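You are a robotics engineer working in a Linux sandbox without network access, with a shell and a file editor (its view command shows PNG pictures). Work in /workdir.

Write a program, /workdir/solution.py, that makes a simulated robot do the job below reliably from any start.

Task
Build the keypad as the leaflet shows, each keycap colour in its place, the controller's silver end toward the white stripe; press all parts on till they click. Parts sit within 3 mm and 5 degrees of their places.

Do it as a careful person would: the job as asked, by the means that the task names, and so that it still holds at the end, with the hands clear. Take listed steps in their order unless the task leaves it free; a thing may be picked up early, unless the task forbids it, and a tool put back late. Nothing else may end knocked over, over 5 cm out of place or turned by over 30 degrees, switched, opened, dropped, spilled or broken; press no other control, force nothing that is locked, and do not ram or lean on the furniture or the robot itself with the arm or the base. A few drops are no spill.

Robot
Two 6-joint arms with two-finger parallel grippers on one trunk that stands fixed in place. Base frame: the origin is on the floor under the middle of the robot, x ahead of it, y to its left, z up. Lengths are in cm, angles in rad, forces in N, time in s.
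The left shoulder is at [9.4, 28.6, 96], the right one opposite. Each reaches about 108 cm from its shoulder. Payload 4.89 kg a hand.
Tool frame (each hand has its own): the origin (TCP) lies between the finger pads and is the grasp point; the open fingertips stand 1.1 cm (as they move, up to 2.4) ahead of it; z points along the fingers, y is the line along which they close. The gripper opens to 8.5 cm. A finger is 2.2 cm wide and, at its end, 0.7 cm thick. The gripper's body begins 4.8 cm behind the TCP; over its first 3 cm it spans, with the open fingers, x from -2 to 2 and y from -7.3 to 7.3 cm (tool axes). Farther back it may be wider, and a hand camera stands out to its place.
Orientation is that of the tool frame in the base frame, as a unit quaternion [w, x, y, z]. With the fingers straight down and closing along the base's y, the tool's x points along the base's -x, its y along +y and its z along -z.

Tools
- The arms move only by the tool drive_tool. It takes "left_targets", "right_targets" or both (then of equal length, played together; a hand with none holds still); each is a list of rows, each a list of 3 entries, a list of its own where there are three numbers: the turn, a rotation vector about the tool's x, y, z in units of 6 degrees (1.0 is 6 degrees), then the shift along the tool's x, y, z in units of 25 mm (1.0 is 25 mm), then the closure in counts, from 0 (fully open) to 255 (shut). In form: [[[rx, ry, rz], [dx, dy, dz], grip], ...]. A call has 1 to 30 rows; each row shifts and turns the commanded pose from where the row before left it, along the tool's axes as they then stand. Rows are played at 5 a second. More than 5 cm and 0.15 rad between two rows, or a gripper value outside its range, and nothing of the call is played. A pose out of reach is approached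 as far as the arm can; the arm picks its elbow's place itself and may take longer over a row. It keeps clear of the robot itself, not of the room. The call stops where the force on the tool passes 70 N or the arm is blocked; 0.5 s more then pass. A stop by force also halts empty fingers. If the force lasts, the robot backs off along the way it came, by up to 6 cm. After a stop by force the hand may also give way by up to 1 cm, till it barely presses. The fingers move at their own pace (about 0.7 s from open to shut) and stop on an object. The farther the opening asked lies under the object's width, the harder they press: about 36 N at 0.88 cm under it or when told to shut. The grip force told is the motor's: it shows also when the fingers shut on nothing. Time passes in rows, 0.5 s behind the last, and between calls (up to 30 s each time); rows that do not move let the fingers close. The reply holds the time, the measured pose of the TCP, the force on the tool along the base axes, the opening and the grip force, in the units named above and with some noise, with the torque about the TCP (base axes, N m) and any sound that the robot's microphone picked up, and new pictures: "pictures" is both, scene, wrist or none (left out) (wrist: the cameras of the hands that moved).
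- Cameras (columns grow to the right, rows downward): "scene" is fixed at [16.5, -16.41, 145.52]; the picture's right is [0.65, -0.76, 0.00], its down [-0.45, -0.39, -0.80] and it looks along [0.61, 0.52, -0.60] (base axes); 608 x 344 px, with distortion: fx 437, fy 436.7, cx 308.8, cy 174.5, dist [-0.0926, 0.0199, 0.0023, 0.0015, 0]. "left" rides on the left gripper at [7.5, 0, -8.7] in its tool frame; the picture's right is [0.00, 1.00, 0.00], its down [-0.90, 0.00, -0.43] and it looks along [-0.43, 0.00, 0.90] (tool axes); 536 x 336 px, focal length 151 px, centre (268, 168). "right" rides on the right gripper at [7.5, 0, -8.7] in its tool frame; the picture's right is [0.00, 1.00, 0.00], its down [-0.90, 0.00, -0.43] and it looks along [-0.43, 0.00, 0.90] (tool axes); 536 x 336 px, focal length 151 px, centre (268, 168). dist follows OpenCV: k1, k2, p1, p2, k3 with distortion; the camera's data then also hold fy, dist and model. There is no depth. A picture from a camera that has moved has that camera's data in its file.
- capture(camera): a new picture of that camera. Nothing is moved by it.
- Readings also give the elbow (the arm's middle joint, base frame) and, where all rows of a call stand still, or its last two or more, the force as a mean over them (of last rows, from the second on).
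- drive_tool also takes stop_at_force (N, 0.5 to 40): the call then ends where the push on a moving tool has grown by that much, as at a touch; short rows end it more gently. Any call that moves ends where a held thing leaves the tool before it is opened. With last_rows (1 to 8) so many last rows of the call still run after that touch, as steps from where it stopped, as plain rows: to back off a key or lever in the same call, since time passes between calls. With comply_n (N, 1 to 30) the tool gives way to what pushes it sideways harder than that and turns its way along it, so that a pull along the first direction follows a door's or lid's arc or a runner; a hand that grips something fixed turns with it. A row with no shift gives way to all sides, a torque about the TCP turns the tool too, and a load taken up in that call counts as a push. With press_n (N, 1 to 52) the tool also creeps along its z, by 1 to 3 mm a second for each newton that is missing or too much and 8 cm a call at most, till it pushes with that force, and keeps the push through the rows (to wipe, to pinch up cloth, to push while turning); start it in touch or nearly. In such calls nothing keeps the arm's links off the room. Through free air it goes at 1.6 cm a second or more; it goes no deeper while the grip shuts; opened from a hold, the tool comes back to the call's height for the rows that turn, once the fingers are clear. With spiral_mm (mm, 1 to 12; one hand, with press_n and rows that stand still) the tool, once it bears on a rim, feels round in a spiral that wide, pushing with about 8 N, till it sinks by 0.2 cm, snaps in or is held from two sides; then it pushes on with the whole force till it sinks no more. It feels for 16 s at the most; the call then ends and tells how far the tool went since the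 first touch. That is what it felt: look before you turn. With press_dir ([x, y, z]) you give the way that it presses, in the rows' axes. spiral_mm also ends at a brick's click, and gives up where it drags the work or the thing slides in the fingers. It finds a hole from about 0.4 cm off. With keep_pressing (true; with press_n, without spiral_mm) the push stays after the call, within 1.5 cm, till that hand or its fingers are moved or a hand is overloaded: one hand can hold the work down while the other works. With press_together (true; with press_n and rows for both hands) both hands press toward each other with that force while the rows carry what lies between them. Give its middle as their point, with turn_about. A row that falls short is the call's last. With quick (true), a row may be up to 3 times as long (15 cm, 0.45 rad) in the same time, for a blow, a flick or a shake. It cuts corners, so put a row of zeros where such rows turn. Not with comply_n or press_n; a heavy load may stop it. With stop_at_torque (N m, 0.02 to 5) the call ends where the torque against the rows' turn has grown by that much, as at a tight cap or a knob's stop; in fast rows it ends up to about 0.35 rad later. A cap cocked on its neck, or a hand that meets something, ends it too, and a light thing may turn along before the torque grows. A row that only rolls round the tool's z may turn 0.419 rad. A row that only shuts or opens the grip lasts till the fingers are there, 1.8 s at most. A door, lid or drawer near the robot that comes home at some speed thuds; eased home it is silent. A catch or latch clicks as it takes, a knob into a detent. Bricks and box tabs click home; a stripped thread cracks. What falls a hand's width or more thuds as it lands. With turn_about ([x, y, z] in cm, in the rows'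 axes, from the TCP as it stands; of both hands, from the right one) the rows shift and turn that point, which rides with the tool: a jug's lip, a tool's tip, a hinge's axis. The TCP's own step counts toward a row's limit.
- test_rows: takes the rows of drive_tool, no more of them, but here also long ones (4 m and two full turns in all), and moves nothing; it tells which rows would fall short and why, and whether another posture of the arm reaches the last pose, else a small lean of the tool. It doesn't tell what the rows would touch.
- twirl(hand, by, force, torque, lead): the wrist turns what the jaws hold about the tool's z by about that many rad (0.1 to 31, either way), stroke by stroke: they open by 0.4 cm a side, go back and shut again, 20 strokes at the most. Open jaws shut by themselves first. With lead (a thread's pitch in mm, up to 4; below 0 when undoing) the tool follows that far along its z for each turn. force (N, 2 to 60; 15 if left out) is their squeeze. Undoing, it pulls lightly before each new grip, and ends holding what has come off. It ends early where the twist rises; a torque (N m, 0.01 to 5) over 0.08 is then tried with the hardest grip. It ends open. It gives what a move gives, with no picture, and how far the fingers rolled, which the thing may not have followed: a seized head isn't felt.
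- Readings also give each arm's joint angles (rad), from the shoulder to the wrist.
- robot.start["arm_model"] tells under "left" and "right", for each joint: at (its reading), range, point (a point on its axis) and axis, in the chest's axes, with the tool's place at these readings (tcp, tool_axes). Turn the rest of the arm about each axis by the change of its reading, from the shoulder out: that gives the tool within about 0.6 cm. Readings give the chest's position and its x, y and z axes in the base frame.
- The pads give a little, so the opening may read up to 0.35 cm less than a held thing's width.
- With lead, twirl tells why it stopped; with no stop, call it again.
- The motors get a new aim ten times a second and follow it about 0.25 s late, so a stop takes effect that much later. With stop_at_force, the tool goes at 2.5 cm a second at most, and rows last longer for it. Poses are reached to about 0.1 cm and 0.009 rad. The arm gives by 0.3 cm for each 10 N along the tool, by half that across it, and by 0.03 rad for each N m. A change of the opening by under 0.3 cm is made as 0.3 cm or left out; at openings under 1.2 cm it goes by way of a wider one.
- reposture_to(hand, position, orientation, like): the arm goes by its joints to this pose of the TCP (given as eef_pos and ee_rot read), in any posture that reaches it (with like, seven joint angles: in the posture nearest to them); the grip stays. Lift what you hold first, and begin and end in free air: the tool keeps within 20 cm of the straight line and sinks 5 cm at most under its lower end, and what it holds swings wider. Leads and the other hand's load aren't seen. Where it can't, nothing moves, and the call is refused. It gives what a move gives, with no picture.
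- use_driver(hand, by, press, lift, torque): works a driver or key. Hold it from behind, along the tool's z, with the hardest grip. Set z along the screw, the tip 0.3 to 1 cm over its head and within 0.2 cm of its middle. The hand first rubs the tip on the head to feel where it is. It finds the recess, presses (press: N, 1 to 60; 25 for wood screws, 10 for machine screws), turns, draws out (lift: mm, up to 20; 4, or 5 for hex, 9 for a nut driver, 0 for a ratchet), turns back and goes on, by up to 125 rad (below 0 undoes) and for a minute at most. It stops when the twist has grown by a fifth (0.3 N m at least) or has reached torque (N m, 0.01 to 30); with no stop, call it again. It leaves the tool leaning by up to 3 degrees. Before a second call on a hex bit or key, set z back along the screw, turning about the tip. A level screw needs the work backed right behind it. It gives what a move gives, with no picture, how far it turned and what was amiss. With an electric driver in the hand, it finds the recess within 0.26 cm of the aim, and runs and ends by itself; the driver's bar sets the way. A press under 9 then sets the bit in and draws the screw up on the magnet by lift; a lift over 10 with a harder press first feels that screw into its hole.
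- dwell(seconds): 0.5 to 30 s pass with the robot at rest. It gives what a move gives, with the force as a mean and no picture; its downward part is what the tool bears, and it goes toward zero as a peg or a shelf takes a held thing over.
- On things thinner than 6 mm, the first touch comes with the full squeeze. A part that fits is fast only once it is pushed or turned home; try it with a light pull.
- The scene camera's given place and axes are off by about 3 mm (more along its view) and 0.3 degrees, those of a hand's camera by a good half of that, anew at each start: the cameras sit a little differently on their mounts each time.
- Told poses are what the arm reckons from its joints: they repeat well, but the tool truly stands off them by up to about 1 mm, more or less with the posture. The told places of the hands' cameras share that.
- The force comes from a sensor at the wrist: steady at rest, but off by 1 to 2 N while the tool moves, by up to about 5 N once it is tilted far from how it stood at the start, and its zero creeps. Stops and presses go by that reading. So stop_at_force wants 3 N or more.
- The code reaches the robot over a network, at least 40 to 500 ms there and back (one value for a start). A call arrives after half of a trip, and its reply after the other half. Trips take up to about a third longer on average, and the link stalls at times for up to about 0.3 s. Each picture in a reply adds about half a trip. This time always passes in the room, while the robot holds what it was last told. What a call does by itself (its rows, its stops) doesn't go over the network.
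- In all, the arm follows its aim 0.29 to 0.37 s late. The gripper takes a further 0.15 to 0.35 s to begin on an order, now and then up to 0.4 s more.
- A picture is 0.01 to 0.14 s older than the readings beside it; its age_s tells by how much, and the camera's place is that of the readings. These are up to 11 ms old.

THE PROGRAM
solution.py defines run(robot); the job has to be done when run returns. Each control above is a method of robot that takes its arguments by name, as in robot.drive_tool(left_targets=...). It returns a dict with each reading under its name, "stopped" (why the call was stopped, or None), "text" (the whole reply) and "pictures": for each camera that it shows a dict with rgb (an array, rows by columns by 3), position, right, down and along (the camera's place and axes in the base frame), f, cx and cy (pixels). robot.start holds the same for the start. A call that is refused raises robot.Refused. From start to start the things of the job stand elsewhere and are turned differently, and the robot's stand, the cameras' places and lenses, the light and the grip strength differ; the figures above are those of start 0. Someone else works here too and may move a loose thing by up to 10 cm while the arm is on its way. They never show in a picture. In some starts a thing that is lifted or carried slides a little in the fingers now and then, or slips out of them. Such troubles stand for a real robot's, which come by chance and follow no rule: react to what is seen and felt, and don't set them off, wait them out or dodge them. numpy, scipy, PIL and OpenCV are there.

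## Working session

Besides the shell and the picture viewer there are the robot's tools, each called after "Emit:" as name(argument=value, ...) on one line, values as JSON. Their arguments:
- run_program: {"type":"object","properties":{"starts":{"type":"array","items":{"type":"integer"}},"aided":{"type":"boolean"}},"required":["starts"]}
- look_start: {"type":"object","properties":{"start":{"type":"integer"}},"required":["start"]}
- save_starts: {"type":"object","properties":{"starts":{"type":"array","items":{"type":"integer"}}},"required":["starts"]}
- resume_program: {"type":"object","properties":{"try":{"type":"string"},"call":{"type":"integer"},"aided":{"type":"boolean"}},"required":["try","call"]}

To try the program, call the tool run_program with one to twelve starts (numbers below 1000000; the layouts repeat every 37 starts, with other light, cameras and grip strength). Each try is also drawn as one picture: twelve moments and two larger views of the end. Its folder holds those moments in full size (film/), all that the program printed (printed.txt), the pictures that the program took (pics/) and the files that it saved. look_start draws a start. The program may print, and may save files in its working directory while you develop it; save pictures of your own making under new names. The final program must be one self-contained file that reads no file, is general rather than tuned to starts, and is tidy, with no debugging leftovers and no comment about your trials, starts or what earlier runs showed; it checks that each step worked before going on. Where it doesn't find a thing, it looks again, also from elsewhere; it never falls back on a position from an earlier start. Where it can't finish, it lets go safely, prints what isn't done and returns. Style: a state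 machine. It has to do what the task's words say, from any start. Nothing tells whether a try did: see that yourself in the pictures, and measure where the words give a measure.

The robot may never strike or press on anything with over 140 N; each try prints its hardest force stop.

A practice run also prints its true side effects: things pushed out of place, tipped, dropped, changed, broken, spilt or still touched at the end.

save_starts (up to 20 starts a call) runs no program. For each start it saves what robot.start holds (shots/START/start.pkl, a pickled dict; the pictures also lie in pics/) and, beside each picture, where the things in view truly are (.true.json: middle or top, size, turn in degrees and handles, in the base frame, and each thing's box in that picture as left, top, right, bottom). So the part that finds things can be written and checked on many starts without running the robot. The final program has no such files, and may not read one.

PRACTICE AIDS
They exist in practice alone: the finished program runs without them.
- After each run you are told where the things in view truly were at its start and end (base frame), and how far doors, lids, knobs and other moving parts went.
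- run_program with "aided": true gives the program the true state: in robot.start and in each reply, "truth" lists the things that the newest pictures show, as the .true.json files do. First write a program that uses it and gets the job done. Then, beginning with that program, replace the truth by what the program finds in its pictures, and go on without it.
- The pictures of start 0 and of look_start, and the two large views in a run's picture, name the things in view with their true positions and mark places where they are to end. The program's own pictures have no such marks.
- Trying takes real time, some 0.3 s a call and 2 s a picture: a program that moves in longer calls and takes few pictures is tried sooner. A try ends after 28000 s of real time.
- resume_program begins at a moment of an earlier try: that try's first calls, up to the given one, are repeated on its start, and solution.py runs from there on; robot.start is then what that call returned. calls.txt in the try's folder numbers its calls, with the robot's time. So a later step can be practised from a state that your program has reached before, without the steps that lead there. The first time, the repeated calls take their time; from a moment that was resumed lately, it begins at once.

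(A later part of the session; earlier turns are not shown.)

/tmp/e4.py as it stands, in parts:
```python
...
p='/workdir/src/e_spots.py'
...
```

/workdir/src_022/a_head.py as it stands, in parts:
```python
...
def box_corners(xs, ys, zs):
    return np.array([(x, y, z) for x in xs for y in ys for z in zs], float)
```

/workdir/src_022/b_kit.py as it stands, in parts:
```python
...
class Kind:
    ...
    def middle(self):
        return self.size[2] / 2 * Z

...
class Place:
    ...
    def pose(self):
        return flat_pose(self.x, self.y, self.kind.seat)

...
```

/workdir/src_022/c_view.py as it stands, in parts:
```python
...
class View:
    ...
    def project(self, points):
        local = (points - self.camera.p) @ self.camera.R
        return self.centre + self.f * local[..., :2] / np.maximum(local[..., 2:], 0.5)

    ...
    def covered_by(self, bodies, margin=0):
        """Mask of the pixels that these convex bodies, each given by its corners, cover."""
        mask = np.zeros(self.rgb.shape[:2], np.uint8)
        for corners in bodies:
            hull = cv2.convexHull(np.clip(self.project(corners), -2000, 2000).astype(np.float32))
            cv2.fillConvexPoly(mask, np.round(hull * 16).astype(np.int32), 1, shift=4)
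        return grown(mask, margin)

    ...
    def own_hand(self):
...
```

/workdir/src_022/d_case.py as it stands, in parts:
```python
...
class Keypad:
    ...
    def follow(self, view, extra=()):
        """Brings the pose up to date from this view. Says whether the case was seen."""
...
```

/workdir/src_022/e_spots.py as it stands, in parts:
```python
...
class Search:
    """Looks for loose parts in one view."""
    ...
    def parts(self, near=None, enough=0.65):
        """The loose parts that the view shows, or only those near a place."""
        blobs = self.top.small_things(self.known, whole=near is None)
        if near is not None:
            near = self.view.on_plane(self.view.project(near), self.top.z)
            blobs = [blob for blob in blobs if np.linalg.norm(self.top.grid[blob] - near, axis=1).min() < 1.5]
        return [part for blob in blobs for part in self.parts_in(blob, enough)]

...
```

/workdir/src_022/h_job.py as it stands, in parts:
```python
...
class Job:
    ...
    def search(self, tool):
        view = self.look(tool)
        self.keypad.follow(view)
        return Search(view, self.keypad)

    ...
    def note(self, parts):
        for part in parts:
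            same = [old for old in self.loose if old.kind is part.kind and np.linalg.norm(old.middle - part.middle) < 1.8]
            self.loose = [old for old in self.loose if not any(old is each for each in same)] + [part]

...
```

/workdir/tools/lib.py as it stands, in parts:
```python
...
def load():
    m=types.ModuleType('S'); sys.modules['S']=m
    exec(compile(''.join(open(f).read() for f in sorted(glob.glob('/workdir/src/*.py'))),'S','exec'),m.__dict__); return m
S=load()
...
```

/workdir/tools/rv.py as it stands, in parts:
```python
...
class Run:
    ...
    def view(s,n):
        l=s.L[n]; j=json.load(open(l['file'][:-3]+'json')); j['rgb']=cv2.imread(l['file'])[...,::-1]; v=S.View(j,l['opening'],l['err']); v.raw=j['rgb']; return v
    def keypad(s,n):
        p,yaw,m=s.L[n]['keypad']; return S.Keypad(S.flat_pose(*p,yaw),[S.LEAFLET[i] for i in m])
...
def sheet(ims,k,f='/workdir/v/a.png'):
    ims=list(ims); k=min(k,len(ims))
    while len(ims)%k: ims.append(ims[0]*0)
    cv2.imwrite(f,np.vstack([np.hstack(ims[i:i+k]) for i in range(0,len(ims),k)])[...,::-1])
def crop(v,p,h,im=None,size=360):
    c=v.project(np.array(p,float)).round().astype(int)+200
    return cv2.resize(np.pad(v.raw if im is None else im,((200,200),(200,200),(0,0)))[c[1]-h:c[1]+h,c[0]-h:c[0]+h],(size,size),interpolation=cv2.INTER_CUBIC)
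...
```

```bash
cd /workdir && cat exp/dev.py exp/drop.py tools/mk.py tools/rv.py tools/why.py tools/rp.py tools/odd.py tools/sub.py; df -h /workdir | tail -1
```

```text
# ---- development wrapper (never in the final file)
import time as _time, traceback as _tb, pickle as _pk
np.set_printoptions(precision=2, suppress=True, linewidth=200)
_NAMES={'key switch':SWITCH,'controller board':CONTROLLER,'keypad screen':SCREEN,'brass knob':KNOB}
def _kind(n): return _NAMES.get(n) or CAPS.get(n.split()[0])
class _Robot:
    def __init__(s,r): s.r=r; s.start=r.start; s.Refused=r.Refused; s.truth=r.start.get('truth'); s.n=0; s.clock=0
    def capture(s,**k):
        s.n+=1; r=s.r.capture(**k); s.truth=r.get('truth'); return r
    def drive_tool(s,**k):
        s.n+=1
        try: r=s.r.drive_tool(**k)
        except s.r.Refused as e: P('   REFUSED',e); raise
        s.clock=r['clock']; st=r['stopped']
        if 'press_n' in k: P(f"   [{s.n}] press {k['press_n']} {k.get('spiral_mm')} at",np.array(r['left_eef_pos']),'gap %.2f'%s.gap(r),r.get('heard'),(st or '')[30:55],[l[41:] for l in r['text'].split('\n') if 'first touch' in l],'F',r['left_contact_force'],'w',r['left_width'])
        elif st or r.get('heard'): P(f'   [{s.n}] STOP',(st or '')[:130],r.get('heard'),r['left_eef_pos'],r['left_contact_force'])
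        odd=[l for l in r['text'].split('\n') if l and not l.startswith(('left','right','chest','clock','heard','stopped','the left tool went','truth'))]
        if odd and odd!=getattr(s,'odd',0): P('   TEXT',str(odd)[:300])
        s.odd=odd
        return r
_F=open('note.txt','w')
def P(*a): print(*a,file=_F,flush=True)
class DevJob(Job):
    looks=[]
    def look(s,tool=None):
        v=Job.look(s,tool); s.looks.append(dict(n=s.robot.n,opening=s.arm.opening,err=s.mount_error,truth=s.robot.truth,state=s.state,bench=s.bench_z,keypad=s.keypad and (s.keypad.pose.p,s.keypad.pose.yaw,[LEAFLET.index(p) for p in s.keypad.mounted]))); return v
    def terr(s,part):
        ts=[t for t in s.robot.truth or [] if _kind(t['name']) is part.kind]
        if not ts: return ''
        t=min(ts,key=lambda t:np.linalg.norm(part.middle-t['centre']))
        return f"ERR {part.middle-t['centre']} yaw {np.degrees(wrap(part.pose.yaw-np.radians(t['yaw']),part.kind.period or 1e-6)):.0f} true tilt {t['tilt']}"
    def cerr(s):
        ts=[t for t in s.robot.truth or [] if t['name']=='keypad case']
        return ts and f"CERR {s.keypad.pose.p[:2]-ts[0]['centre'][:2]} {np.degrees(wrap(s.keypad.pose.yaw-np.radians(ts[0]['yaw']))):.1f}" or ''
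    def report(s,name):
        if name in('find_case','feel_bench') and s.keypad: return f'{s.keypad.pose.p} {s.cerr()}'
        if name=='calibrate': return f"{s.mount_error*(1,1,1,57,57,57)} missing {dict(Counter(p.kind.name for p in LEAFLET)-Counter(p.kind.name for p in s.loose))} extra {dict(Counter(p.kind.name for p in s.loose)-Counter(p.kind.name for p in LEAFLET))}"
        if name=='choose' and s.part and s.to_do: return f'{s.place} {s.part.middle} {s.part.share:.2f}'
        if name=='approach':
            g=s.grasp; p=s.part
            return f"{p.middle} tilt {np.degrees(p.tilt):.0f} share {p.share:.2f} open {p.in_the_open} raised {p.raised} {s.terr(p)} "+(f"| direct {g.direct} yaw {np.degrees(hand_yaw(g.tool.R)):.0f} lean {np.degrees(hand_lean(g.tool.R)):.0f}>{np.degrees(g.release_lean):.0f} cost {g.cost:.1f} spare {g.spare:.1f} play {g.play}" if g and g.part is p else '')
        if name=='grip': return f"w {s.arm.opening} ({s.grasp.width:.2f}) f {s.arm.reading['left_finger_force']} hold {s.grasp.hold.p}"
        if name=='carry': return f"{s.cerr()} foot-seat {(s.arm.pose@s.grasp.hold).p-s.seat.p} case {s.keypad.pose.p[:2]} {s.terr(Sighting(s.place.kind,s.arm.pose@s.grasp.hold))}"
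        if name=='set_down': return f'{s.loose[-1].middle} tilt {np.degrees(s.loose[-1].tilt):.0f} yaw {np.degrees(hand_yaw(s.arm.aim.R)):.0f}'
        return ''
def _wrap(name):
    def f(s):
        s.state=name; n=s.robot.n
        try: r=getattr(Job,name)(s)
        except Setback: P(f'{n:4d} {s.robot.clock:6.1f} {name} SETBACK',[f'{x.name}:{x.lineno}' for x in _tb.extract_tb(__import__("sys").exc_info()[2])[1:]],'w',s.arm.opening); s.odd.append(name+'!'); raise
        if name in('survey','set_down','push_home'): s.odd.append(name)
        P(f'{n:4d} {s.robot.clock:6.1f} {name}>{r.name}',s.report(name)); return r
    return f
for _s in State:
    if _s is not State.DONE: setattr(DevJob,_s.name.lower(),_wrap(_s.name.lower()))
def run(robot):
    job=DevJob(_Robot(robot)); job.robot.gap=lambda r:r['left_eef_pos'][2]+((job.arm.pose.R@job.grasp.hold.p)[2] if job.gripped else -TIP-job.place.kind.size[2])-job.seat.p[2]; job.odd=[]; t=_time.process_time()
    try: (HOOK(job) if 'HOOK' in globals() else None); job.run()
    except Exception: P(_tb.format_exc()); print('CRASH',_tb.format_exc()[-300:])
    _pk.dump(job.looks,open('looks.pkl','wb')); print(f'calls {job.robot.n} cpu {_time.process_time()-t:.0f}',dict(Counter(job.odd)))

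def HOOK(job):
    rng=np.random.default_rng(int(abs(job.robot.start['left_eef_pos'][0])*100)+SEED); done=set(); carry=job.carry
    def dropping():
        k=LEAFLET.index(job.place)
        if k in done or rng.random()>(RATE if k<16 else 0.8): done.add(k); return carry()
        done.add(k); mode=rng.choice(MODES); a=rng.uniform(0,6.28)
        if mode=='keypad': p=job.keypad.pose((rng.uniform(-5.5,5.5),rng.uniform(-4.8,4.8),0))
        elif mode=='seat': p=job.seat.p+rng.normal(0,0.6,3)
        elif mode=='rim': p=job.keypad.pose((rng.uniform(-6,6),rng.choice([-6.2,6.2]),0))
        elif mode=='tray': p=np.array([74.5+rng.uniform(-5,5),53.7+rng.uniform(-6,6),0])
        elif mode=='near' and job.loose: o=job.loose[rng.integers(len(job.loose))]; p=o.middle+(o.kind.radius+0.9)*np.array([np.cos(a),np.sin(a),0])
        else: p=job.arm.aim.p+rng.random()*(job.seat.p-job.arm.aim.p)
        p[0]=max(p[0],68)
        for _ in range(5):
            R=hand_axes(rng.uniform(-1,1),rng.uniform(-0.55,0.95)*rng.choice([0.15,1]))
            t=job.over(p,TRAVEL_HEIGHT+0.2,R); t=t.shifted((p-(t@job.grasp.hold)(job.place.kind.middle))*(1,1,0))
            if reachable(t): break
        else: return carry()
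        job.travel(t); job.arm.set_opening(job.arm.opening+1.5); job.gripped=0.0
        P('DROP',job.place,mode,p[:2]); raise Setback
    job.carry=dropping
"""mk.py [extra files...] [name=value...]: builds solution.py from src + test scripts"""
import sys,glob
src=''.join(open(f).read() for f in sorted(glob.glob('/workdir/src/*.py')))
for a in sys.argv[1:]: src+='\n'+(a if '=' in a else '\n'+open(a).read())+'\n'
open('/workdir/solution.py','w').write(src)
"""views of a dev run: Run('015').view(n), .keypad(n), .truth(n)"""
from lib import *; import numpy as np,cv2,json,time,collections
np.set_printoptions(precision=2,suppress=True,linewidth=170)
class Run:
    def __init__(s,tag):
        s.dir=glob.glob(f'/workdir/runs/{tag}' if '_' in tag else f'/workdir/runs/{tag}_*')[0]; L=pickle.load(open(s.dir+'/looks.pkl','rb'))
        fs=sorted((f for f in glob.glob(s.dir+'/pics/*_left.png')),key=lambda f:int(f.split('/')[-1].split('_')[0]))[-len(L):]
        s.L={l['n']:dict(l,file=f) for l,f in zip(L,fs)}
    def view(s,n):
        l=s.L[n]; j=json.load(open(l['file'][:-3]+'json')); j['rgb']=cv2.imread(l['file'])[...,::-1]; v=S.View(j,l['opening'],l['err']); v.raw=j['rgb']; return v
    def keypad(s,n):
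        p,yaw,m=s.L[n]['keypad']; return S.Keypad(S.flat_pose(*p,yaw),[S.LEAFLET[i] for i in m])
    def truth(s,n): return s.L[n]['truth']
def sheet(ims,k,f='/workdir/v/a.png'):
    ims=list(ims); k=min(k,len(ims))
    while len(ims)%k: ims.append(ims[0]*0)
    cv2.imwrite(f,np.vstack([np.hstack(ims[i:i+k]) for i in range(0,len(ims),k)])[...,::-1])
def crop(v,p,h,im=None,size=360):
    c=v.project(np.array(p,float)).round().astype(int)+200
    return cv2.resize(np.pad(v.raw if im is None else im,((200,200),(200,200),(0,0)))[c[1]-h:c[1]+h,c[0]-h:c[0]+h],(size,size),interpolation=cv2.INTER_CUBIC)
if __name__=='__main__':
    R=Run(sys.argv[1]); ims=[]
    for n in map(int,sys.argv[2].split(',')):
        v=R.view(n); im=np.ascontiguousarray(crop(v,sys.argv[3:6],int(sys.argv[6])) if len(sys.argv)>3 else v.raw)
        cv2.putText(im,str(n),(4,16),0,.55,(255,255,0),1); ims.append(im)
    sheet(ims,4 if len(sys.argv)>3 else 3)
"""why.py (run n x,y,z)... : blobs and fits near a place; picture: raw+blob outline | patch pixels"""
from rv import *
a=sys.argv[1:]; ims=[]
while a:
    R=Run(a[0] if '_' in a[0] else a[0].replace('s','_start')); n=min(m for m in R.L if m>=int(a[1])); near=np.array(a[2].split(','),float); tag=a[0]; a=a[3:]
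    v=R.view(n); k=R.keypad(n); k.follow(v); s=S.Search(v,k); T=s.top; q=v.on_plane(v.project(near),T.z); h=int(np.clip(500/np.linalg.norm(v.camera.p-near),20,60))
    im=v.raw.copy(); im[s.known]=im[s.known]*0.5+(0,0,60); im2=v.raw//3; txt=[]
    for b in T.small_things(s.known,False):
        if np.linalg.norm(T.grid[b]-q,axis=1).min()>1.5: continue
        m,r=T.extent(b); P=S.Patch(v,m,max(r,1.4),s.known); px=P.pixels.astype(int); im2[px[1],px[0]]=v.raw[px[1],px[0]]
        e=v.project(T.grid[b&~S.shrunk(b,1)]).round().astype(int).clip(0,(535,335)); im[e[:,1],e[:,0]]=(0,255,0)
        txt.append(f"r{r:.1f} {[x.name[:6] for x in S.likely_kinds(T.colours[b],r)]} usable {P.usable} "+' '.join(f'{f.kind.name[:6]} t{np.degrees(f.tilt):.0f} z{f.floor:.1f} s{f.share:.2f} sight{P.in_sight(f.kind,f.pose):.2f}' for f in s.fits(b,s.known,1.0)))
    print(tag,n,R.L[n]['state'],txt,'=>',[(p.kind.name[:6],p.middle.round(1).tolist(),round(np.degrees(p.tilt)),round(p.share,2)) for p in s.parts(near,1.0)])
    for i in (im,im2):
        c=np.ascontiguousarray(crop(v,near,h,i,200)); cv2.putText(c,f'{tag} {n}',(2,12),0,.4,(255,255,0),1); ims.append(c)
sheet(ims,8)
"""rp.py run n1[,n2] kind x y z : replays an approach, draws the fit, the height map and the fingers"""
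from rv import *
def replay(R,ns,kind,near,draw=True):
    ss=[]
    for n in ns:
        v=R.view(n); k=R.keypad(n); k.follow(v); ss.append(S.Search(v,k))
    near=np.array(near,float); P=[p for p in ss[0].parts(near,1.0)]; print(ns,[(p.kind.name,p.middle,round(np.degrees(p.tilt)),round(p.share,2),p.in_the_open,p.raised) for p in P])
    A=P; P=[p for p in P if kind in p.kind.name]; ims=[]; p=g=None
    if P:
        p=min(P,key=lambda p:np.linalg.norm(p.middle-near))
        if len(ss)>1: p=S.study(*ss,p,[q for q in A if q is not p]); print('  study',p.middle,round(np.degrees(p.tilt)),round(p.share,2),p.raised)
        U=S.Surroundings([s.view for s in ss],k,[p.corners]); t=time.time(); place=[q for q in S.LEAFLET if q.kind is p.kind][0]
        g=S.plan_grasp(p,k.pose@place.pose,U); print(f'  grasp direct {g.direct} yaw {np.degrees(S.hand_yaw(g.tool.R)):.0f} lean {np.degrees(S.hand_lean(g.tool.R)):.0f}>{np.degrees(g.release_lean):.0f} cost {g.cost:.1f} tip {g.tool(S.TIP*S.Z)} play {g.play} spare {g.spare:.2f} {time.time()-t:.2f}s')
    T=[t for t in R.truth(ns[0]) or [] if np.linalg.norm(near-t['centre'])<2.5]; print('  truth',[(t['name'],t['centre'],t['tilt']) for t in T])
    for s in ss:
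        v=s.view; im=v.raw.copy(); im[s.known]=im[s.known]*0.55; c=v.project(near).round().astype(int); im=crop(v,near,30,im,300)
        if p:
            for so in p.kind.solids:
                q=(v.project(p.pose(so.corners))-c+30.5)*5
                cv2.polylines(im,[cv2.convexHull(q.astype(np.int32))],True,(255,0,255),1)
        ims.append(im)
    if len(ims)<2: ims.append(ims[0]*0)
    h=np.zeros((300,300,3),np.uint8)
    if g:
        i,j=((p.middle-U.grid[0,0])[:2]/U.STEP).round().astype(int); H=np.pad(U.heights,25)[i:i+50,j:j+50]
        h=cv2.resize(np.repeat((H*60).astype(np.uint8)[...,None],3,2),(300,300),interpolation=cv2.INTER_NEAREST); f=lambda q:(((q-U.grid[i,j])[:,:2]/U.STEP+25.5)*6)[:,::-1].astype(np.int32)
        cv2.polylines(h,[cv2.convexHull(f(p.corners))],True,(255,0,255),1); pts=S.hand_points(g.width,g.opening)
        for q in f(g.tool(pts[pts[:,2]>2])): cv2.circle(h,tuple(map(int,q)),2,(0,255,0),-1)
    return ims+[h]
if __name__=='__main__':
    a=sys.argv[1:]; ims=[]
    while a: ims+=replay(Run(a[0]),list(map(int,a[1].split(','))),a[2],a[3].split(',')); a=a[4:]
    sheet(ims,6)
"""odd.py run [width] [maxlines]: the unusual lines of each start's note, one line per fetch"""
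import sys,glob,re
W=int(sys.argv[2]) if len(sys.argv)>2 else 400; M=int(sys.argv[3]) if len(sys.argv)>3 else 60
for d in sorted(glob.glob(f'/workdir/runs/{sys.argv[1]}*'),key=lambda d:int(d.split('start')[-1])):
    L=open(d+'/note.txt').read().split('\n'); print('==',d.split('/')[-1],open(d+'/printed.txt').read().replace('\n',' ')[:200]); rows=[]; cur=[False,'']
    def add(t,odd=False): cur[1]+=' '+t; cur[0]|=odd
    for k,l in enumerate(L):
        l=re.sub(r'\s+',' ',l.strip()).replace('[ ','[').replace(' ]',']'); n=l.split(' ')[0]
        if m:=re.search(r'choose>APPROACH (\w+).* at \S+ \S+ (\[.*\]) (\S+)',l): rows.append(cur); cur=[False,f'{n} {m[1]}']; guess=m[2]
        elif m:=re.search(r'approach>GRIP (\[.*?\]) tilt (\d+) share (\S+) open (\w)\w+ raised (\w)\w+ (?:ERR (\[.*?\]) yaw \S+ true tilt (\S+))? ?\| direct (\w)\w+ yaw (\S+) lean (\S+) cost (\S+) spare (\S+) play (\S+)',l):
            e=f' err{m[6]}t{m[7]}' if m[6] and 0.25<max(abs(float(x)) for x in m[6][1:-1].split())<2 or m[6] and abs(int(m[2])-float(m[7]))>15 else ''
            add(f"{m[1]} t{m[2]} s{m[3]}{' RAISED' if m[5]=='T' else ''}{e} {'D' if m[8]=='T' else 'R'} y{m[9]} l{m[10]} c{m[11]}{' narrow' if m[13]!='1.2' else ''}",m[8]!='T' or float(m[3])<0.62 or float(m[11])>3)
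        elif 'approach>CHOOSE' in l: add('NOT THERE '+guess,True)
        elif m:=re.search(r'(\w+) SETBACK \[(.*?)\] w (\S+)',l): add(f'!{m[1]}({m[2].split(",")[-1].strip()[1:-1].split(":")[0]} w{m[3]})',True)
        elif l.startswith('DROP'): add('DROP '+l.split(') ')[1],True)
        elif 'STOP' in l and k>3: add('<'+('touch' if 'as was asked' in l else 'slip' if 'left the tool' in l else l[:150])+'>','as was asked' not in l)
        elif m:=re.search(r'press (\d+) (\S+) .*? gap (\S+) (\S+)',l): add(f"p{m[1]}{'' if m[2]=='None' else 's'+m[2]}:{m[3]}{'*' if m[4]=='snap' else ''}",m[1]!='7' and m[4]!='snap')
        elif 'survey>' in l: add('.',True)
        elif 'carry>SET_DOWN' in l or 'insert>SET_DOWN' in l or 'insert>CARRY' in l: add(l.split(' ')[2],True)
        elif 'calibrate>' in l and 'missing {} extra {}' not in l: add(l[l.index('missing'):],True)
        elif any(w in l for w in('REFUSED','TEXT','Error','Traceback')): add(l[:150],True)
    for r in [r for r in rows+[cur] if r[0]][:M]: print(r[1][:W].replace('. .','..'))
def sub(p,*pairs):
    s=open(p).read()
    for a,b in pairs:
        assert s.count(a)==1,(p,a,s.count(a)); s=s.replace(a,b)
    open(p,'w').write(s)
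def between(p,a,b,new):
    s=open(p).read(); assert s.count(a)==1,(p,a); i=s.index(a); j=s.index(b,i) if b else len(s); open(p,'w').write(s[:i]+new+s[j:])
/dev/vda        252G  4.0G   78G   5% /
```

```bash
cd /workdir/tools && python why.py 022s21 578 75.7,28.8,77.5 022s21 596 75.7,28.8,77.5 022s26 445 77.5,44.7,75 022s26 449 77.5,44.7,75 022s23 602 73.9,56.2,76.4 022s23 606 73.9,56.2,76.4 022s29 517 75.8,29,77.7 022s29 523 75.8,29,77.7 022s20 257 66.2,52.9,74.8 022s22 324 68.9,48.5,74.8 022s23 339 67.8,38.5,74.8 022s23 215 97.7,45.8,74.8 2>&1 | cut -c1-420
```

```text
022s21 578 approach [] => []
022s21 596 approach ["r2.6 ['switch', 'white ', 'contro', 'screen'] usable True white  t0 z74.0 s0.67 sight0.86"] => [('white ', [79.9, 27.1, 74.6], 0, 0.67)]
022s26 445 approach ["r2.1 ['switch', 'white ', 'contro', 'screen'] usable True screen t180 z73.9 s0.17 sight0.11"] => []
022s26 449 approach ["r3.4 ['switch', 'white ', 'contro', 'screen'] usable True screen t180 z73.9 s0.37 sight0.25"] => []
022s23 602 approach ["r2.9 ['switch', 'white ', 'contro', 'screen'] usable True screen t0 z74.0 s0.31 sight0.21"] => [('switch', [73.3, 57.2, 74.8], 35, 0.49), ('white ', [73.5, 54.7, 74.6], 0, 0.61)]
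022s23 606 approach [] => []
022s29 519 approach [] => []
022s29 528 recover ["r1.3 ['switch', 'white ', 'blue k', 'contro'] usable True blue k t0 z76.0 s0.57 sight0.49 blue k t93 z77.5 s0.60 sight0.52"] => [('blue k', [76.1, 29.0, 78.3], 93, 0.6)]
022s20 257 approach ["r1.2 ['switch', 'white ', 'contro'] usable True white  t93 z74.0 s0.80 sight0.99"] => [('white ', [67.3, 52.8, 74.9], 93, 0.8)]
022s22 324 approach ["r1.2 ['switch', 'white ', 'contro'] usable True white  t93 z74.0 s0.79 sight1.00"] => [('white ', [67.8, 48.4, 74.9], 93, 0.79)]
022s23 339 approach ["r1.1 ['switch', 'white ', 'contro'] usable True white  t93 z74.0 s0.78 sight1.00"] => [('white ', [67.7, 38.4, 74.8], 93, 0.78)]
022s23 217 approach ["r1.1 ['switch', 'white ', 'contro'] usable True white  t0 z74.0 s0.71 sight0.99"] => [('white ', [97.6, 45.6, 74.6], 0, 0.71)]
```

View /workdir/v/a.png

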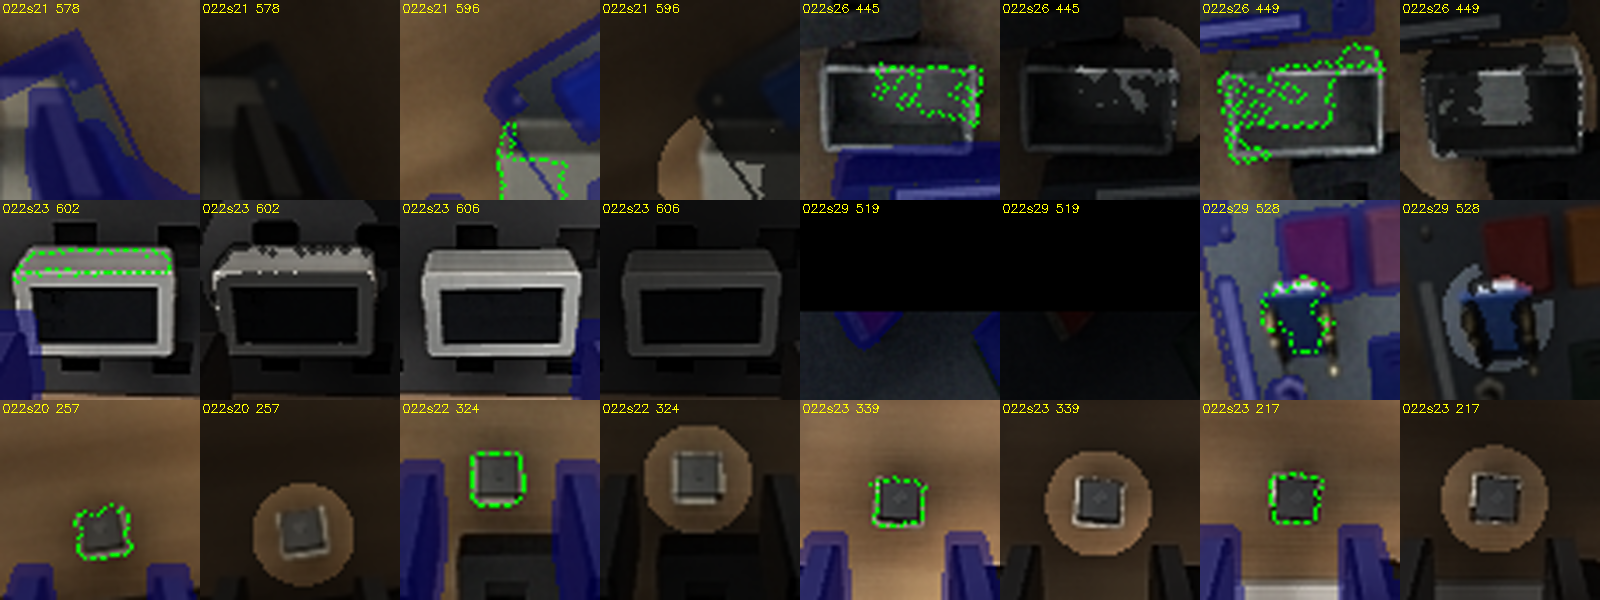

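```bash
cd /workdir/tools && cat lib.py && cat > hard.py <<'EOF'
"""hard.py build | eval [filter] : hard cases (tipped or raised parts with truth) out of all dev runs"""
from rv import *
import os, multiprocessing as mp
NAMES={'key switch':'switch','controller board':'controller','keypad screen':'screen','brass knob':'knob'}
KIND={k.name:k for k in S.KINDS}
def kind(n): return KIND.get(NAMES.get(n,n))
RUNS={}
def run(d):
    if d not in RUNS: RUNS[d]=Run(d)
    return RUNS[d]
def build():
    out=[]
    for d in sorted(glob.glob('/workdir/runs/0*/looks.pkl')):
        d=d.split('/')[-2]
        if d[:3] in('020',) or d[:3]<'016': continue
        try: R=Run(d)
        except Exception as e: print(d,e); continue
        seen=collections.Counter()
        for n,l in R.L.items():
            if l['state'] not in('approach','recover','survey','calibrate') or not l['truth'] or not l['keypad'] or not np.any(l['err']): continue
            j=json.load(open(l['file'][:-3]+'json')); cam=np.array(j['position']); al=np.array(j['along']); k=R.keypad(n)
            for t in l['truth']:
                K=kind(t['name'])
                if K is None: continue
                c=np.array(t['centre'])
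                if any(p.kind is K and np.linalg.norm(k.pose(p.pose(K.middle))-c)<0.8 for p in k.mounted): continue
                hard=t['tilt']>10 or c[2]-74>K.middle[2]+0.25
                ray=c-cam; dist=np.linalg.norm(ray)
                close=l['state']=='approach' and dist<19 and ray@al/dist>0.93
                far=l['state']!='approach' and np.hypot(*ray[:2])<1.0*-ray[2] and ray@al/dist>0.75
                if not(close or far): continue
                key=(K.name,tuple(c.round(0)),close)
                if not hard and (hash((d,n,t['name']))%1 or np.random.rand()>(0.04 if close else 0.004)): continue
                seen[key]+=1
                if seen[key]>(4 if close else 2): continue
                out.append(dict(run=d,n=n,kind=K.name,c=c,tilt=t['tilt'],close=bool(close),hard=bool(hard)))
    pickle.dump(out,open('/workdir/hard.pkl','wb')); print(len(out),collections.Counter((o['kind'][-6:],o['close'],o['hard']) for o in out))
def one(o):
    R=run(o['run']); v=R.view(o['n']); k=R.keypad(o['n']); k.follow(v); K=KIND[o['kind']]
    hid=v.own_hand[v.covered_by([S.box_corners(*[(x-.6,x+.6) for x in o['c']])])].mean()
    if hid>0.3: return dict(o,res='hidden')
    s=S.Search(v,k); t=time.process_time()
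    kw={'wanted':K} if 'wanted' in S.Search.parts.__code__.co_varnames else {}
    P=s.parts(o['c'],1.0 if o['close'] else 0.65,**kw); q=v.project(o['c']); sc=np.linalg.norm(v.camera.p-o['c'])/v.f
    P=[p for p in P if np.linalg.norm(v.project(p.middle)-q)*sc<1.2]; good=[p for p in P if p.kind is K]
    res='ok' if good else 'wrong' if P else 'none'; p=(good or P or [None])[0]
    return dict(o,res=res,t=time.process_time()-t,got=p and (p.kind.name[:6],round(np.degrees(p.tilt)),round(p.share,2),round(p.middle[2]-o['c'][2],1)))
def evaluate(f='True',show=True):
    H=[o for o in pickle.load(open('/workdir/hard.pkl','rb')) if eval(f,{},o)]
    with mp.Pool(2) as p: rs=p.map(one,H,chunksize=4)
    pickle.dump(rs,open('/workdir/hard_res.pkl','wb')); C=collections.defaultdict(collections.Counter)
    for r in rs:
        g=(r['kind'][-6:],'close' if r['close'] else 'far','hard' if r['hard'] else 'easy'); C[g][r['res']]+=1
        if r['res']=='ok': C[g]['tiltbad']+=abs(r['got'][1]-r['tilt'])>25; C[g]['sh']+=r['got'][2]
    for g in sorted(C): c=C[g]; print(g,{k:c[k] for k in('ok','wrong','none','tiltbad')},'share %.2f'%(c['sh']/max(c['ok'],1)))
    return rs
if __name__=='__main__':
    if sys.argv[1]=='build': np.random.seed(0); build()
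    else: evaluate(*sys.argv[2:3])
EOF
python hard.py build
```

```text
import glob,types,sys,pickle
sys.path.insert(0,'/workdir/tools')
def load():
    m=types.ModuleType('S'); sys.modules['S']=m
    exec(compile(''.join(open(f).read() for f in sorted(glob.glob('/workdir/src/*.py'))),'S','exec'),m.__dict__); return m
S=load()
def views(path,err=None):
    import numpy as np
    return {d['name']:S.View(d,d['read']['left_width'],np.zeros(6) if err is None else err) for d in pickle.load(open(path,'rb')) if d['cam']=='left'}
526 Counter({('switch', True, True): 231, ('roller', True, True): 77, ('switch', False, True): 67, ('keycap', True, True): 44, ('screen', True, True): 20, ('roller', False, True): 19, ('keycap', True, False): 18, ('keycap', False, True): 16, ('switch', True, False): 15, ('screen', False, True): 9, ('keycap', False, False): 5, ('roller', True, False): 2, ('screen', True, False): 1, ('switch', False, False): 1, ('screen', False, False): 1})
```

```bash
cd /workdir/tools && export OMP_NUM_THREADS=1 OPENBLAS_NUM_THREADS=1 && time python hard.py eval && cp ../hard_res.pkl ../hard_res0.pkl
```

```text
('keycap', 'close', 'easy') {'ok': 18, 'wrong': 0, 'none': 0, 'tiltbad': 0} share 0.91
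('keycap', 'close', 'hard') {'ok': 44, 'wrong': 0, 'none': 0, 'tiltbad': 4} share 0.90
('keycap', 'far', 'easy') {'ok': 5, 'wrong': 0, 'none': 0, 'tiltbad': 0} share 0.93
('keycap', 'far', 'hard') {'ok': 14, 'wrong': 0, 'none': 2, 'tiltbad': 12} share 0.87
('roller', 'close', 'easy') {'ok': 2, 'wrong': 0, 'none': 0, 'tiltbad': 0} share 0.87
('roller', 'close', 'hard') {'ok': 72, 'wrong': 1, 'none': 4, 'tiltbad': 0} share 0.77
('roller', 'far', 'hard') {'ok': 16, 'wrong': 1, 'none': 2, 'tiltbad': 0} share 0.80
('screen', 'close', 'easy') {'ok': 1, 'wrong': 0, 'none': 0, 'tiltbad': 0} share 0.50
('screen', 'close', 'hard') {'ok': 8, 'wrong': 0, 'none': 10, 'tiltbad': 1} share 0.85
('screen', 'far', 'easy') {'ok': 1, 'wrong': 0, 'none': 0, 'tiltbad': 0} share 0.92
('screen', 'far', 'hard') {'ok': 7, 'wrong': 1, 'none': 1, 'tiltbad': 1} share 0.80
('switch', 'close', 'easy') {'ok': 15, 'wrong': 0, 'none': 0, 'tiltbad': 0} share 0.84
('switch', 'close', 'hard') {'ok': 202, 'wrong': 20, 'none': 6, 'tiltbad': 7} share 0.81
('switch', 'far', 'easy') {'ok': 0, 'wrong': 0, 'none': 0, 'tiltbad': 0} share 0.00
('switch', 'far', 'hard') {'ok': 59, 'wrong': 1, 'none': 7, 'tiltbad': 19} share 0.78
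real	5m2.631s
user	9m51.882s
sys	0m1.405s
```

```bash
cd /workdir/tools && cat > hs.py <<'EOF'
"""hs.py filter [max] : sheet of hard results"""
from hard import *
rs=[r for r in pickle.load(open('/workdir/hard_res.pkl','rb')) if r['res']!='hidden' and eval(sys.argv[1],{},r)]
M=int(sys.argv[2]) if len(sys.argv)>2 else 50; print(len(rs)); rs=[rs[i] for i in np.unique(np.linspace(0,len(rs)-1,M).astype(int))]; ims=[]
for r in rs:
    v=run(r['run']).view(r['n']); h=int(np.clip((KIND[r['kind']].radius+1.2)*v.f/np.linalg.norm(v.camera.p-r['c']),12,60)); im=np.ascontiguousarray(crop(v,r['c'],h,np.clip(v.rgb*1.15,0,255).astype(np.uint8),150))
    cv2.putText(im,f"{r['run'][1:].replace('_start','s')} {r['n']} t{r['tilt']:.0f}",(2,11),0,.38,(255,255,0),1); cv2.putText(im,str(r['got'] or '').replace(' ','').replace("'",''),(0,145),0,.36,(0,255,255),1); ims.append(im)
sheet(ims,10)
EOF
python hs.py "res!='ok'" 60
```

```text
56
```

View /workdir/v/a.png

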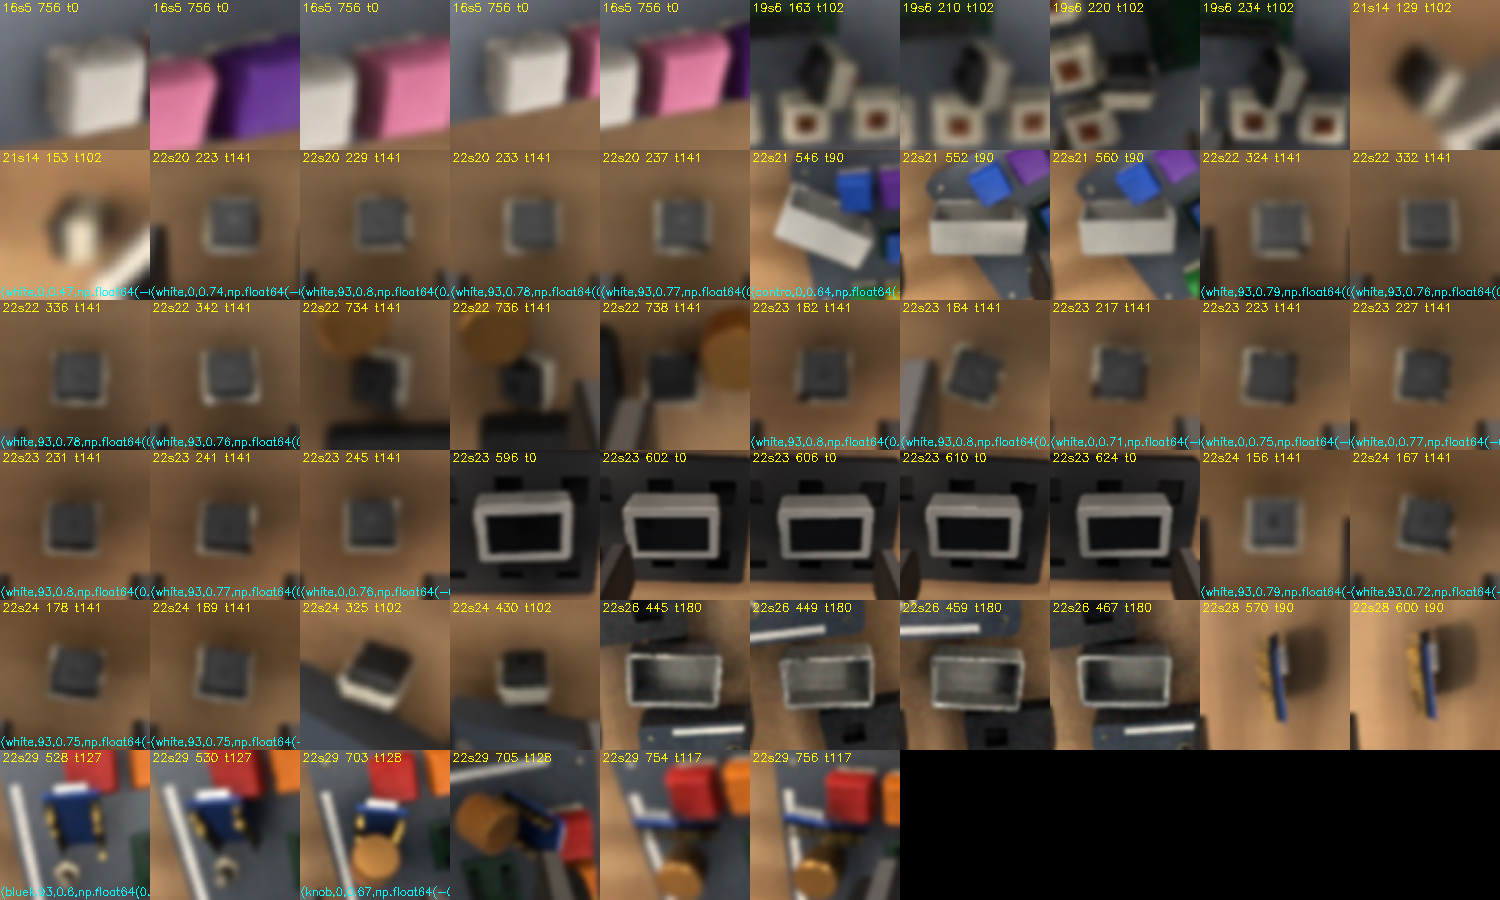

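```bash
cd /workdir && for d in runs/01[6-9]_* runs/02[0-2]_*; do python - "$d" <<'EOF'
import sys,re
d=sys.argv[1]; L=open(d+'/note.txt').read().split('\n'); part='';case=''
for i,l in enumerate(L):
    if m:=re.search(r'choose>APPROACH (\w+)',l): part=m[1]
    if m:=re.search(r'case \[(.*?)\]',l): case=m[1]
    if 'left the tool' in l or ('thud' in l and 'STOP' in l and 'DROP' not in L[i+1]):
        nx=[x for x in L[i+1:i+40] if 'SETBACK' in x or '>' in x][0]; ap=[x for x in L[i+1:i+200] if 'approach>GRIP' in x]
        print(d[5:].replace('_start','s'),part,re.sub(r'\s+',' ',re.sub(r'STOP.*?(thud|None) ','',l))[:60],'| case',case,'|',re.sub(r'\s+',' ',nx)[10:30],'| next',ap and re.sub(r'\s+',' ',ap[0].split('GRIP')[1])[:32])
EOF
done
```

```text
016s1 switch  [116] [84.52, 49.62, 82.31] [-0.6, -0.3, -0.6] | case 71.85 34.26 |  recover>CHOOSE  | next  [84.41 49.69 74.91] tilt 0 shar
016s10 knob  [792] [85.06, 26.55, 82.07] [0.1, 0.1, 0.5] | case 80.73 35.71 | 4 carry SETBACK ['ca | next  [86.72 27.11 75. ] tilt 90 shar
016s5 switch  [179] [74.47, 48.14, 82.21] [0.1, 0.2, 0.5] | case 80.79 31.21 |  carry SETBACK ['car | next  [87.57 66.55 74.83] tilt 140 sh
016s5 blue  [753] [85.37, 19.38, 82.31] [0.7, 0.4, 0.6] | case 80.11 31.11 | 6 set_down SETBACK [ | next  [85.36 19.5 74.62] tilt 0 share
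021s12 switch  [66] [83.7, 40.16, 82.33] [-0.2, 0.2, 0.6] | case 79.96 41.37 | carry SETBACK ['carr | next  [81.74 40.43 76.71] tilt 73 sha
021s12 switch  [108] [83.69, 40.2, 82.17] [0.4, 0.5, 0.7] | case 79.96 41.37 |  carry SETBACK ['car | next  [84. 36.79 76.93] tilt 107 shar
021s13 switch  [32] [78.14, 50.7, 82.23] [-0.2, -0.1, -0.5] | case  | arry SETBACK ['carry | next  [86.85 62.14 74.86] tilt 0 shar
021s14 switch  [126] [74.62, 39.63, 82.13] [0.3, -0.2, -0.2] | case 70.83 36.13 |  carry SETBACK ['car | next  [62.38 58.27 74.8 ] tilt 0 shar
021s18 switch  [51] [85.9, 39.81, 82.24] [0.2, 0.4, -0.4] | case 86.21 33.91 | carry SETBACK ['carr | next  [88.42 55.33 74.88] tilt 0 shar
021s19 pink  [238] [81.09, 41.92, 81.67] [0.1, 0.6, -0.1] | case 78.8  37.94 |  carry SETBACK ['car | next  [82.99 47.9 74.59] tilt 0 share
021s7 knob  [386] [84.46, 25.97, 81.95] [-1.2, -0.5, 0.5] | case 87.37 37.09 |  carry SETBACK ['car | next  [82.14 21.49 74.92] tilt 90 sha
022s21 knob  [733] [81.26, 38.04, 82.26] [-1.1, -0.6, -0.9] | case 80.38 35.31 | 7 grip SETBACK ['gri | next  [81.64 39.5 76.62] tilt 81 shar
022s22 switch  [304] [77.45, 45.22, 82.43] [0.3, 0.2, -0.3] | case 79.54 36.3  |  carry SETBACK ['car | next  [76.51 48.48 75.96] tilt 21 sha
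022s22 yellow  [533] [76.77, 19.07, 82.62] [0.4, 0.9, -1.6] | case 79.56 36.26 | 0 set_down SETBACK [ | next  [76.66 20.63 74.86] tilt 93 sha
022s25 switch  [125] [75.41, 46.08, 82.26] [-0.4, 0.7, -0.1] | case 79.88 49.47 |  carry SETBACK ['car | next  [71.19 47.64 74.89] tilt 0 shar
022s25 controller  [406] [72.36, 36.26, 76.86] [0.9, -1.3, 0.4] | case 79.84 49.38 |  grip SETBACK ['grip | next  [75.75 37.66 74.59] tilt 180 sh
022s27 controller  [384] [81.5, 20.69, 83.0] [0.2, 0.1, 0.7] | case 80.42 35.4  |  set_down SETBACK [' | next  [76.68 9.3 74.57] tilt 180 shar
022s28 switch  [249] [67.73, 53.53, 82.18] [0.5, 0.5, -0.5] | case 79.52 48.08 |  carry SETBACK ['car | next  [60.91 49. 74.64] tilt 102 shar
022s29 switch  [159] [63.04, 54.67, 81.35] [0.3, -0.7, 0.2] | case 78.1  33.18 |  recover>CHOOSE  | next  [65.38 53.55 74.72] tilt 102 sh
022s29 yellow  [304] [71.91, 21.29, 82.2] [-0.8, -0.8, -1.8] | case 78.11 33.15 |  grip SETBACK ['grip | next  [70.15 21.37 74.82] tilt 93 sha
```

```bash
cd /workdir/tools && python hs.py "kind=='controller' and close and hard and res=='ok'" 40
```

```text
72
```

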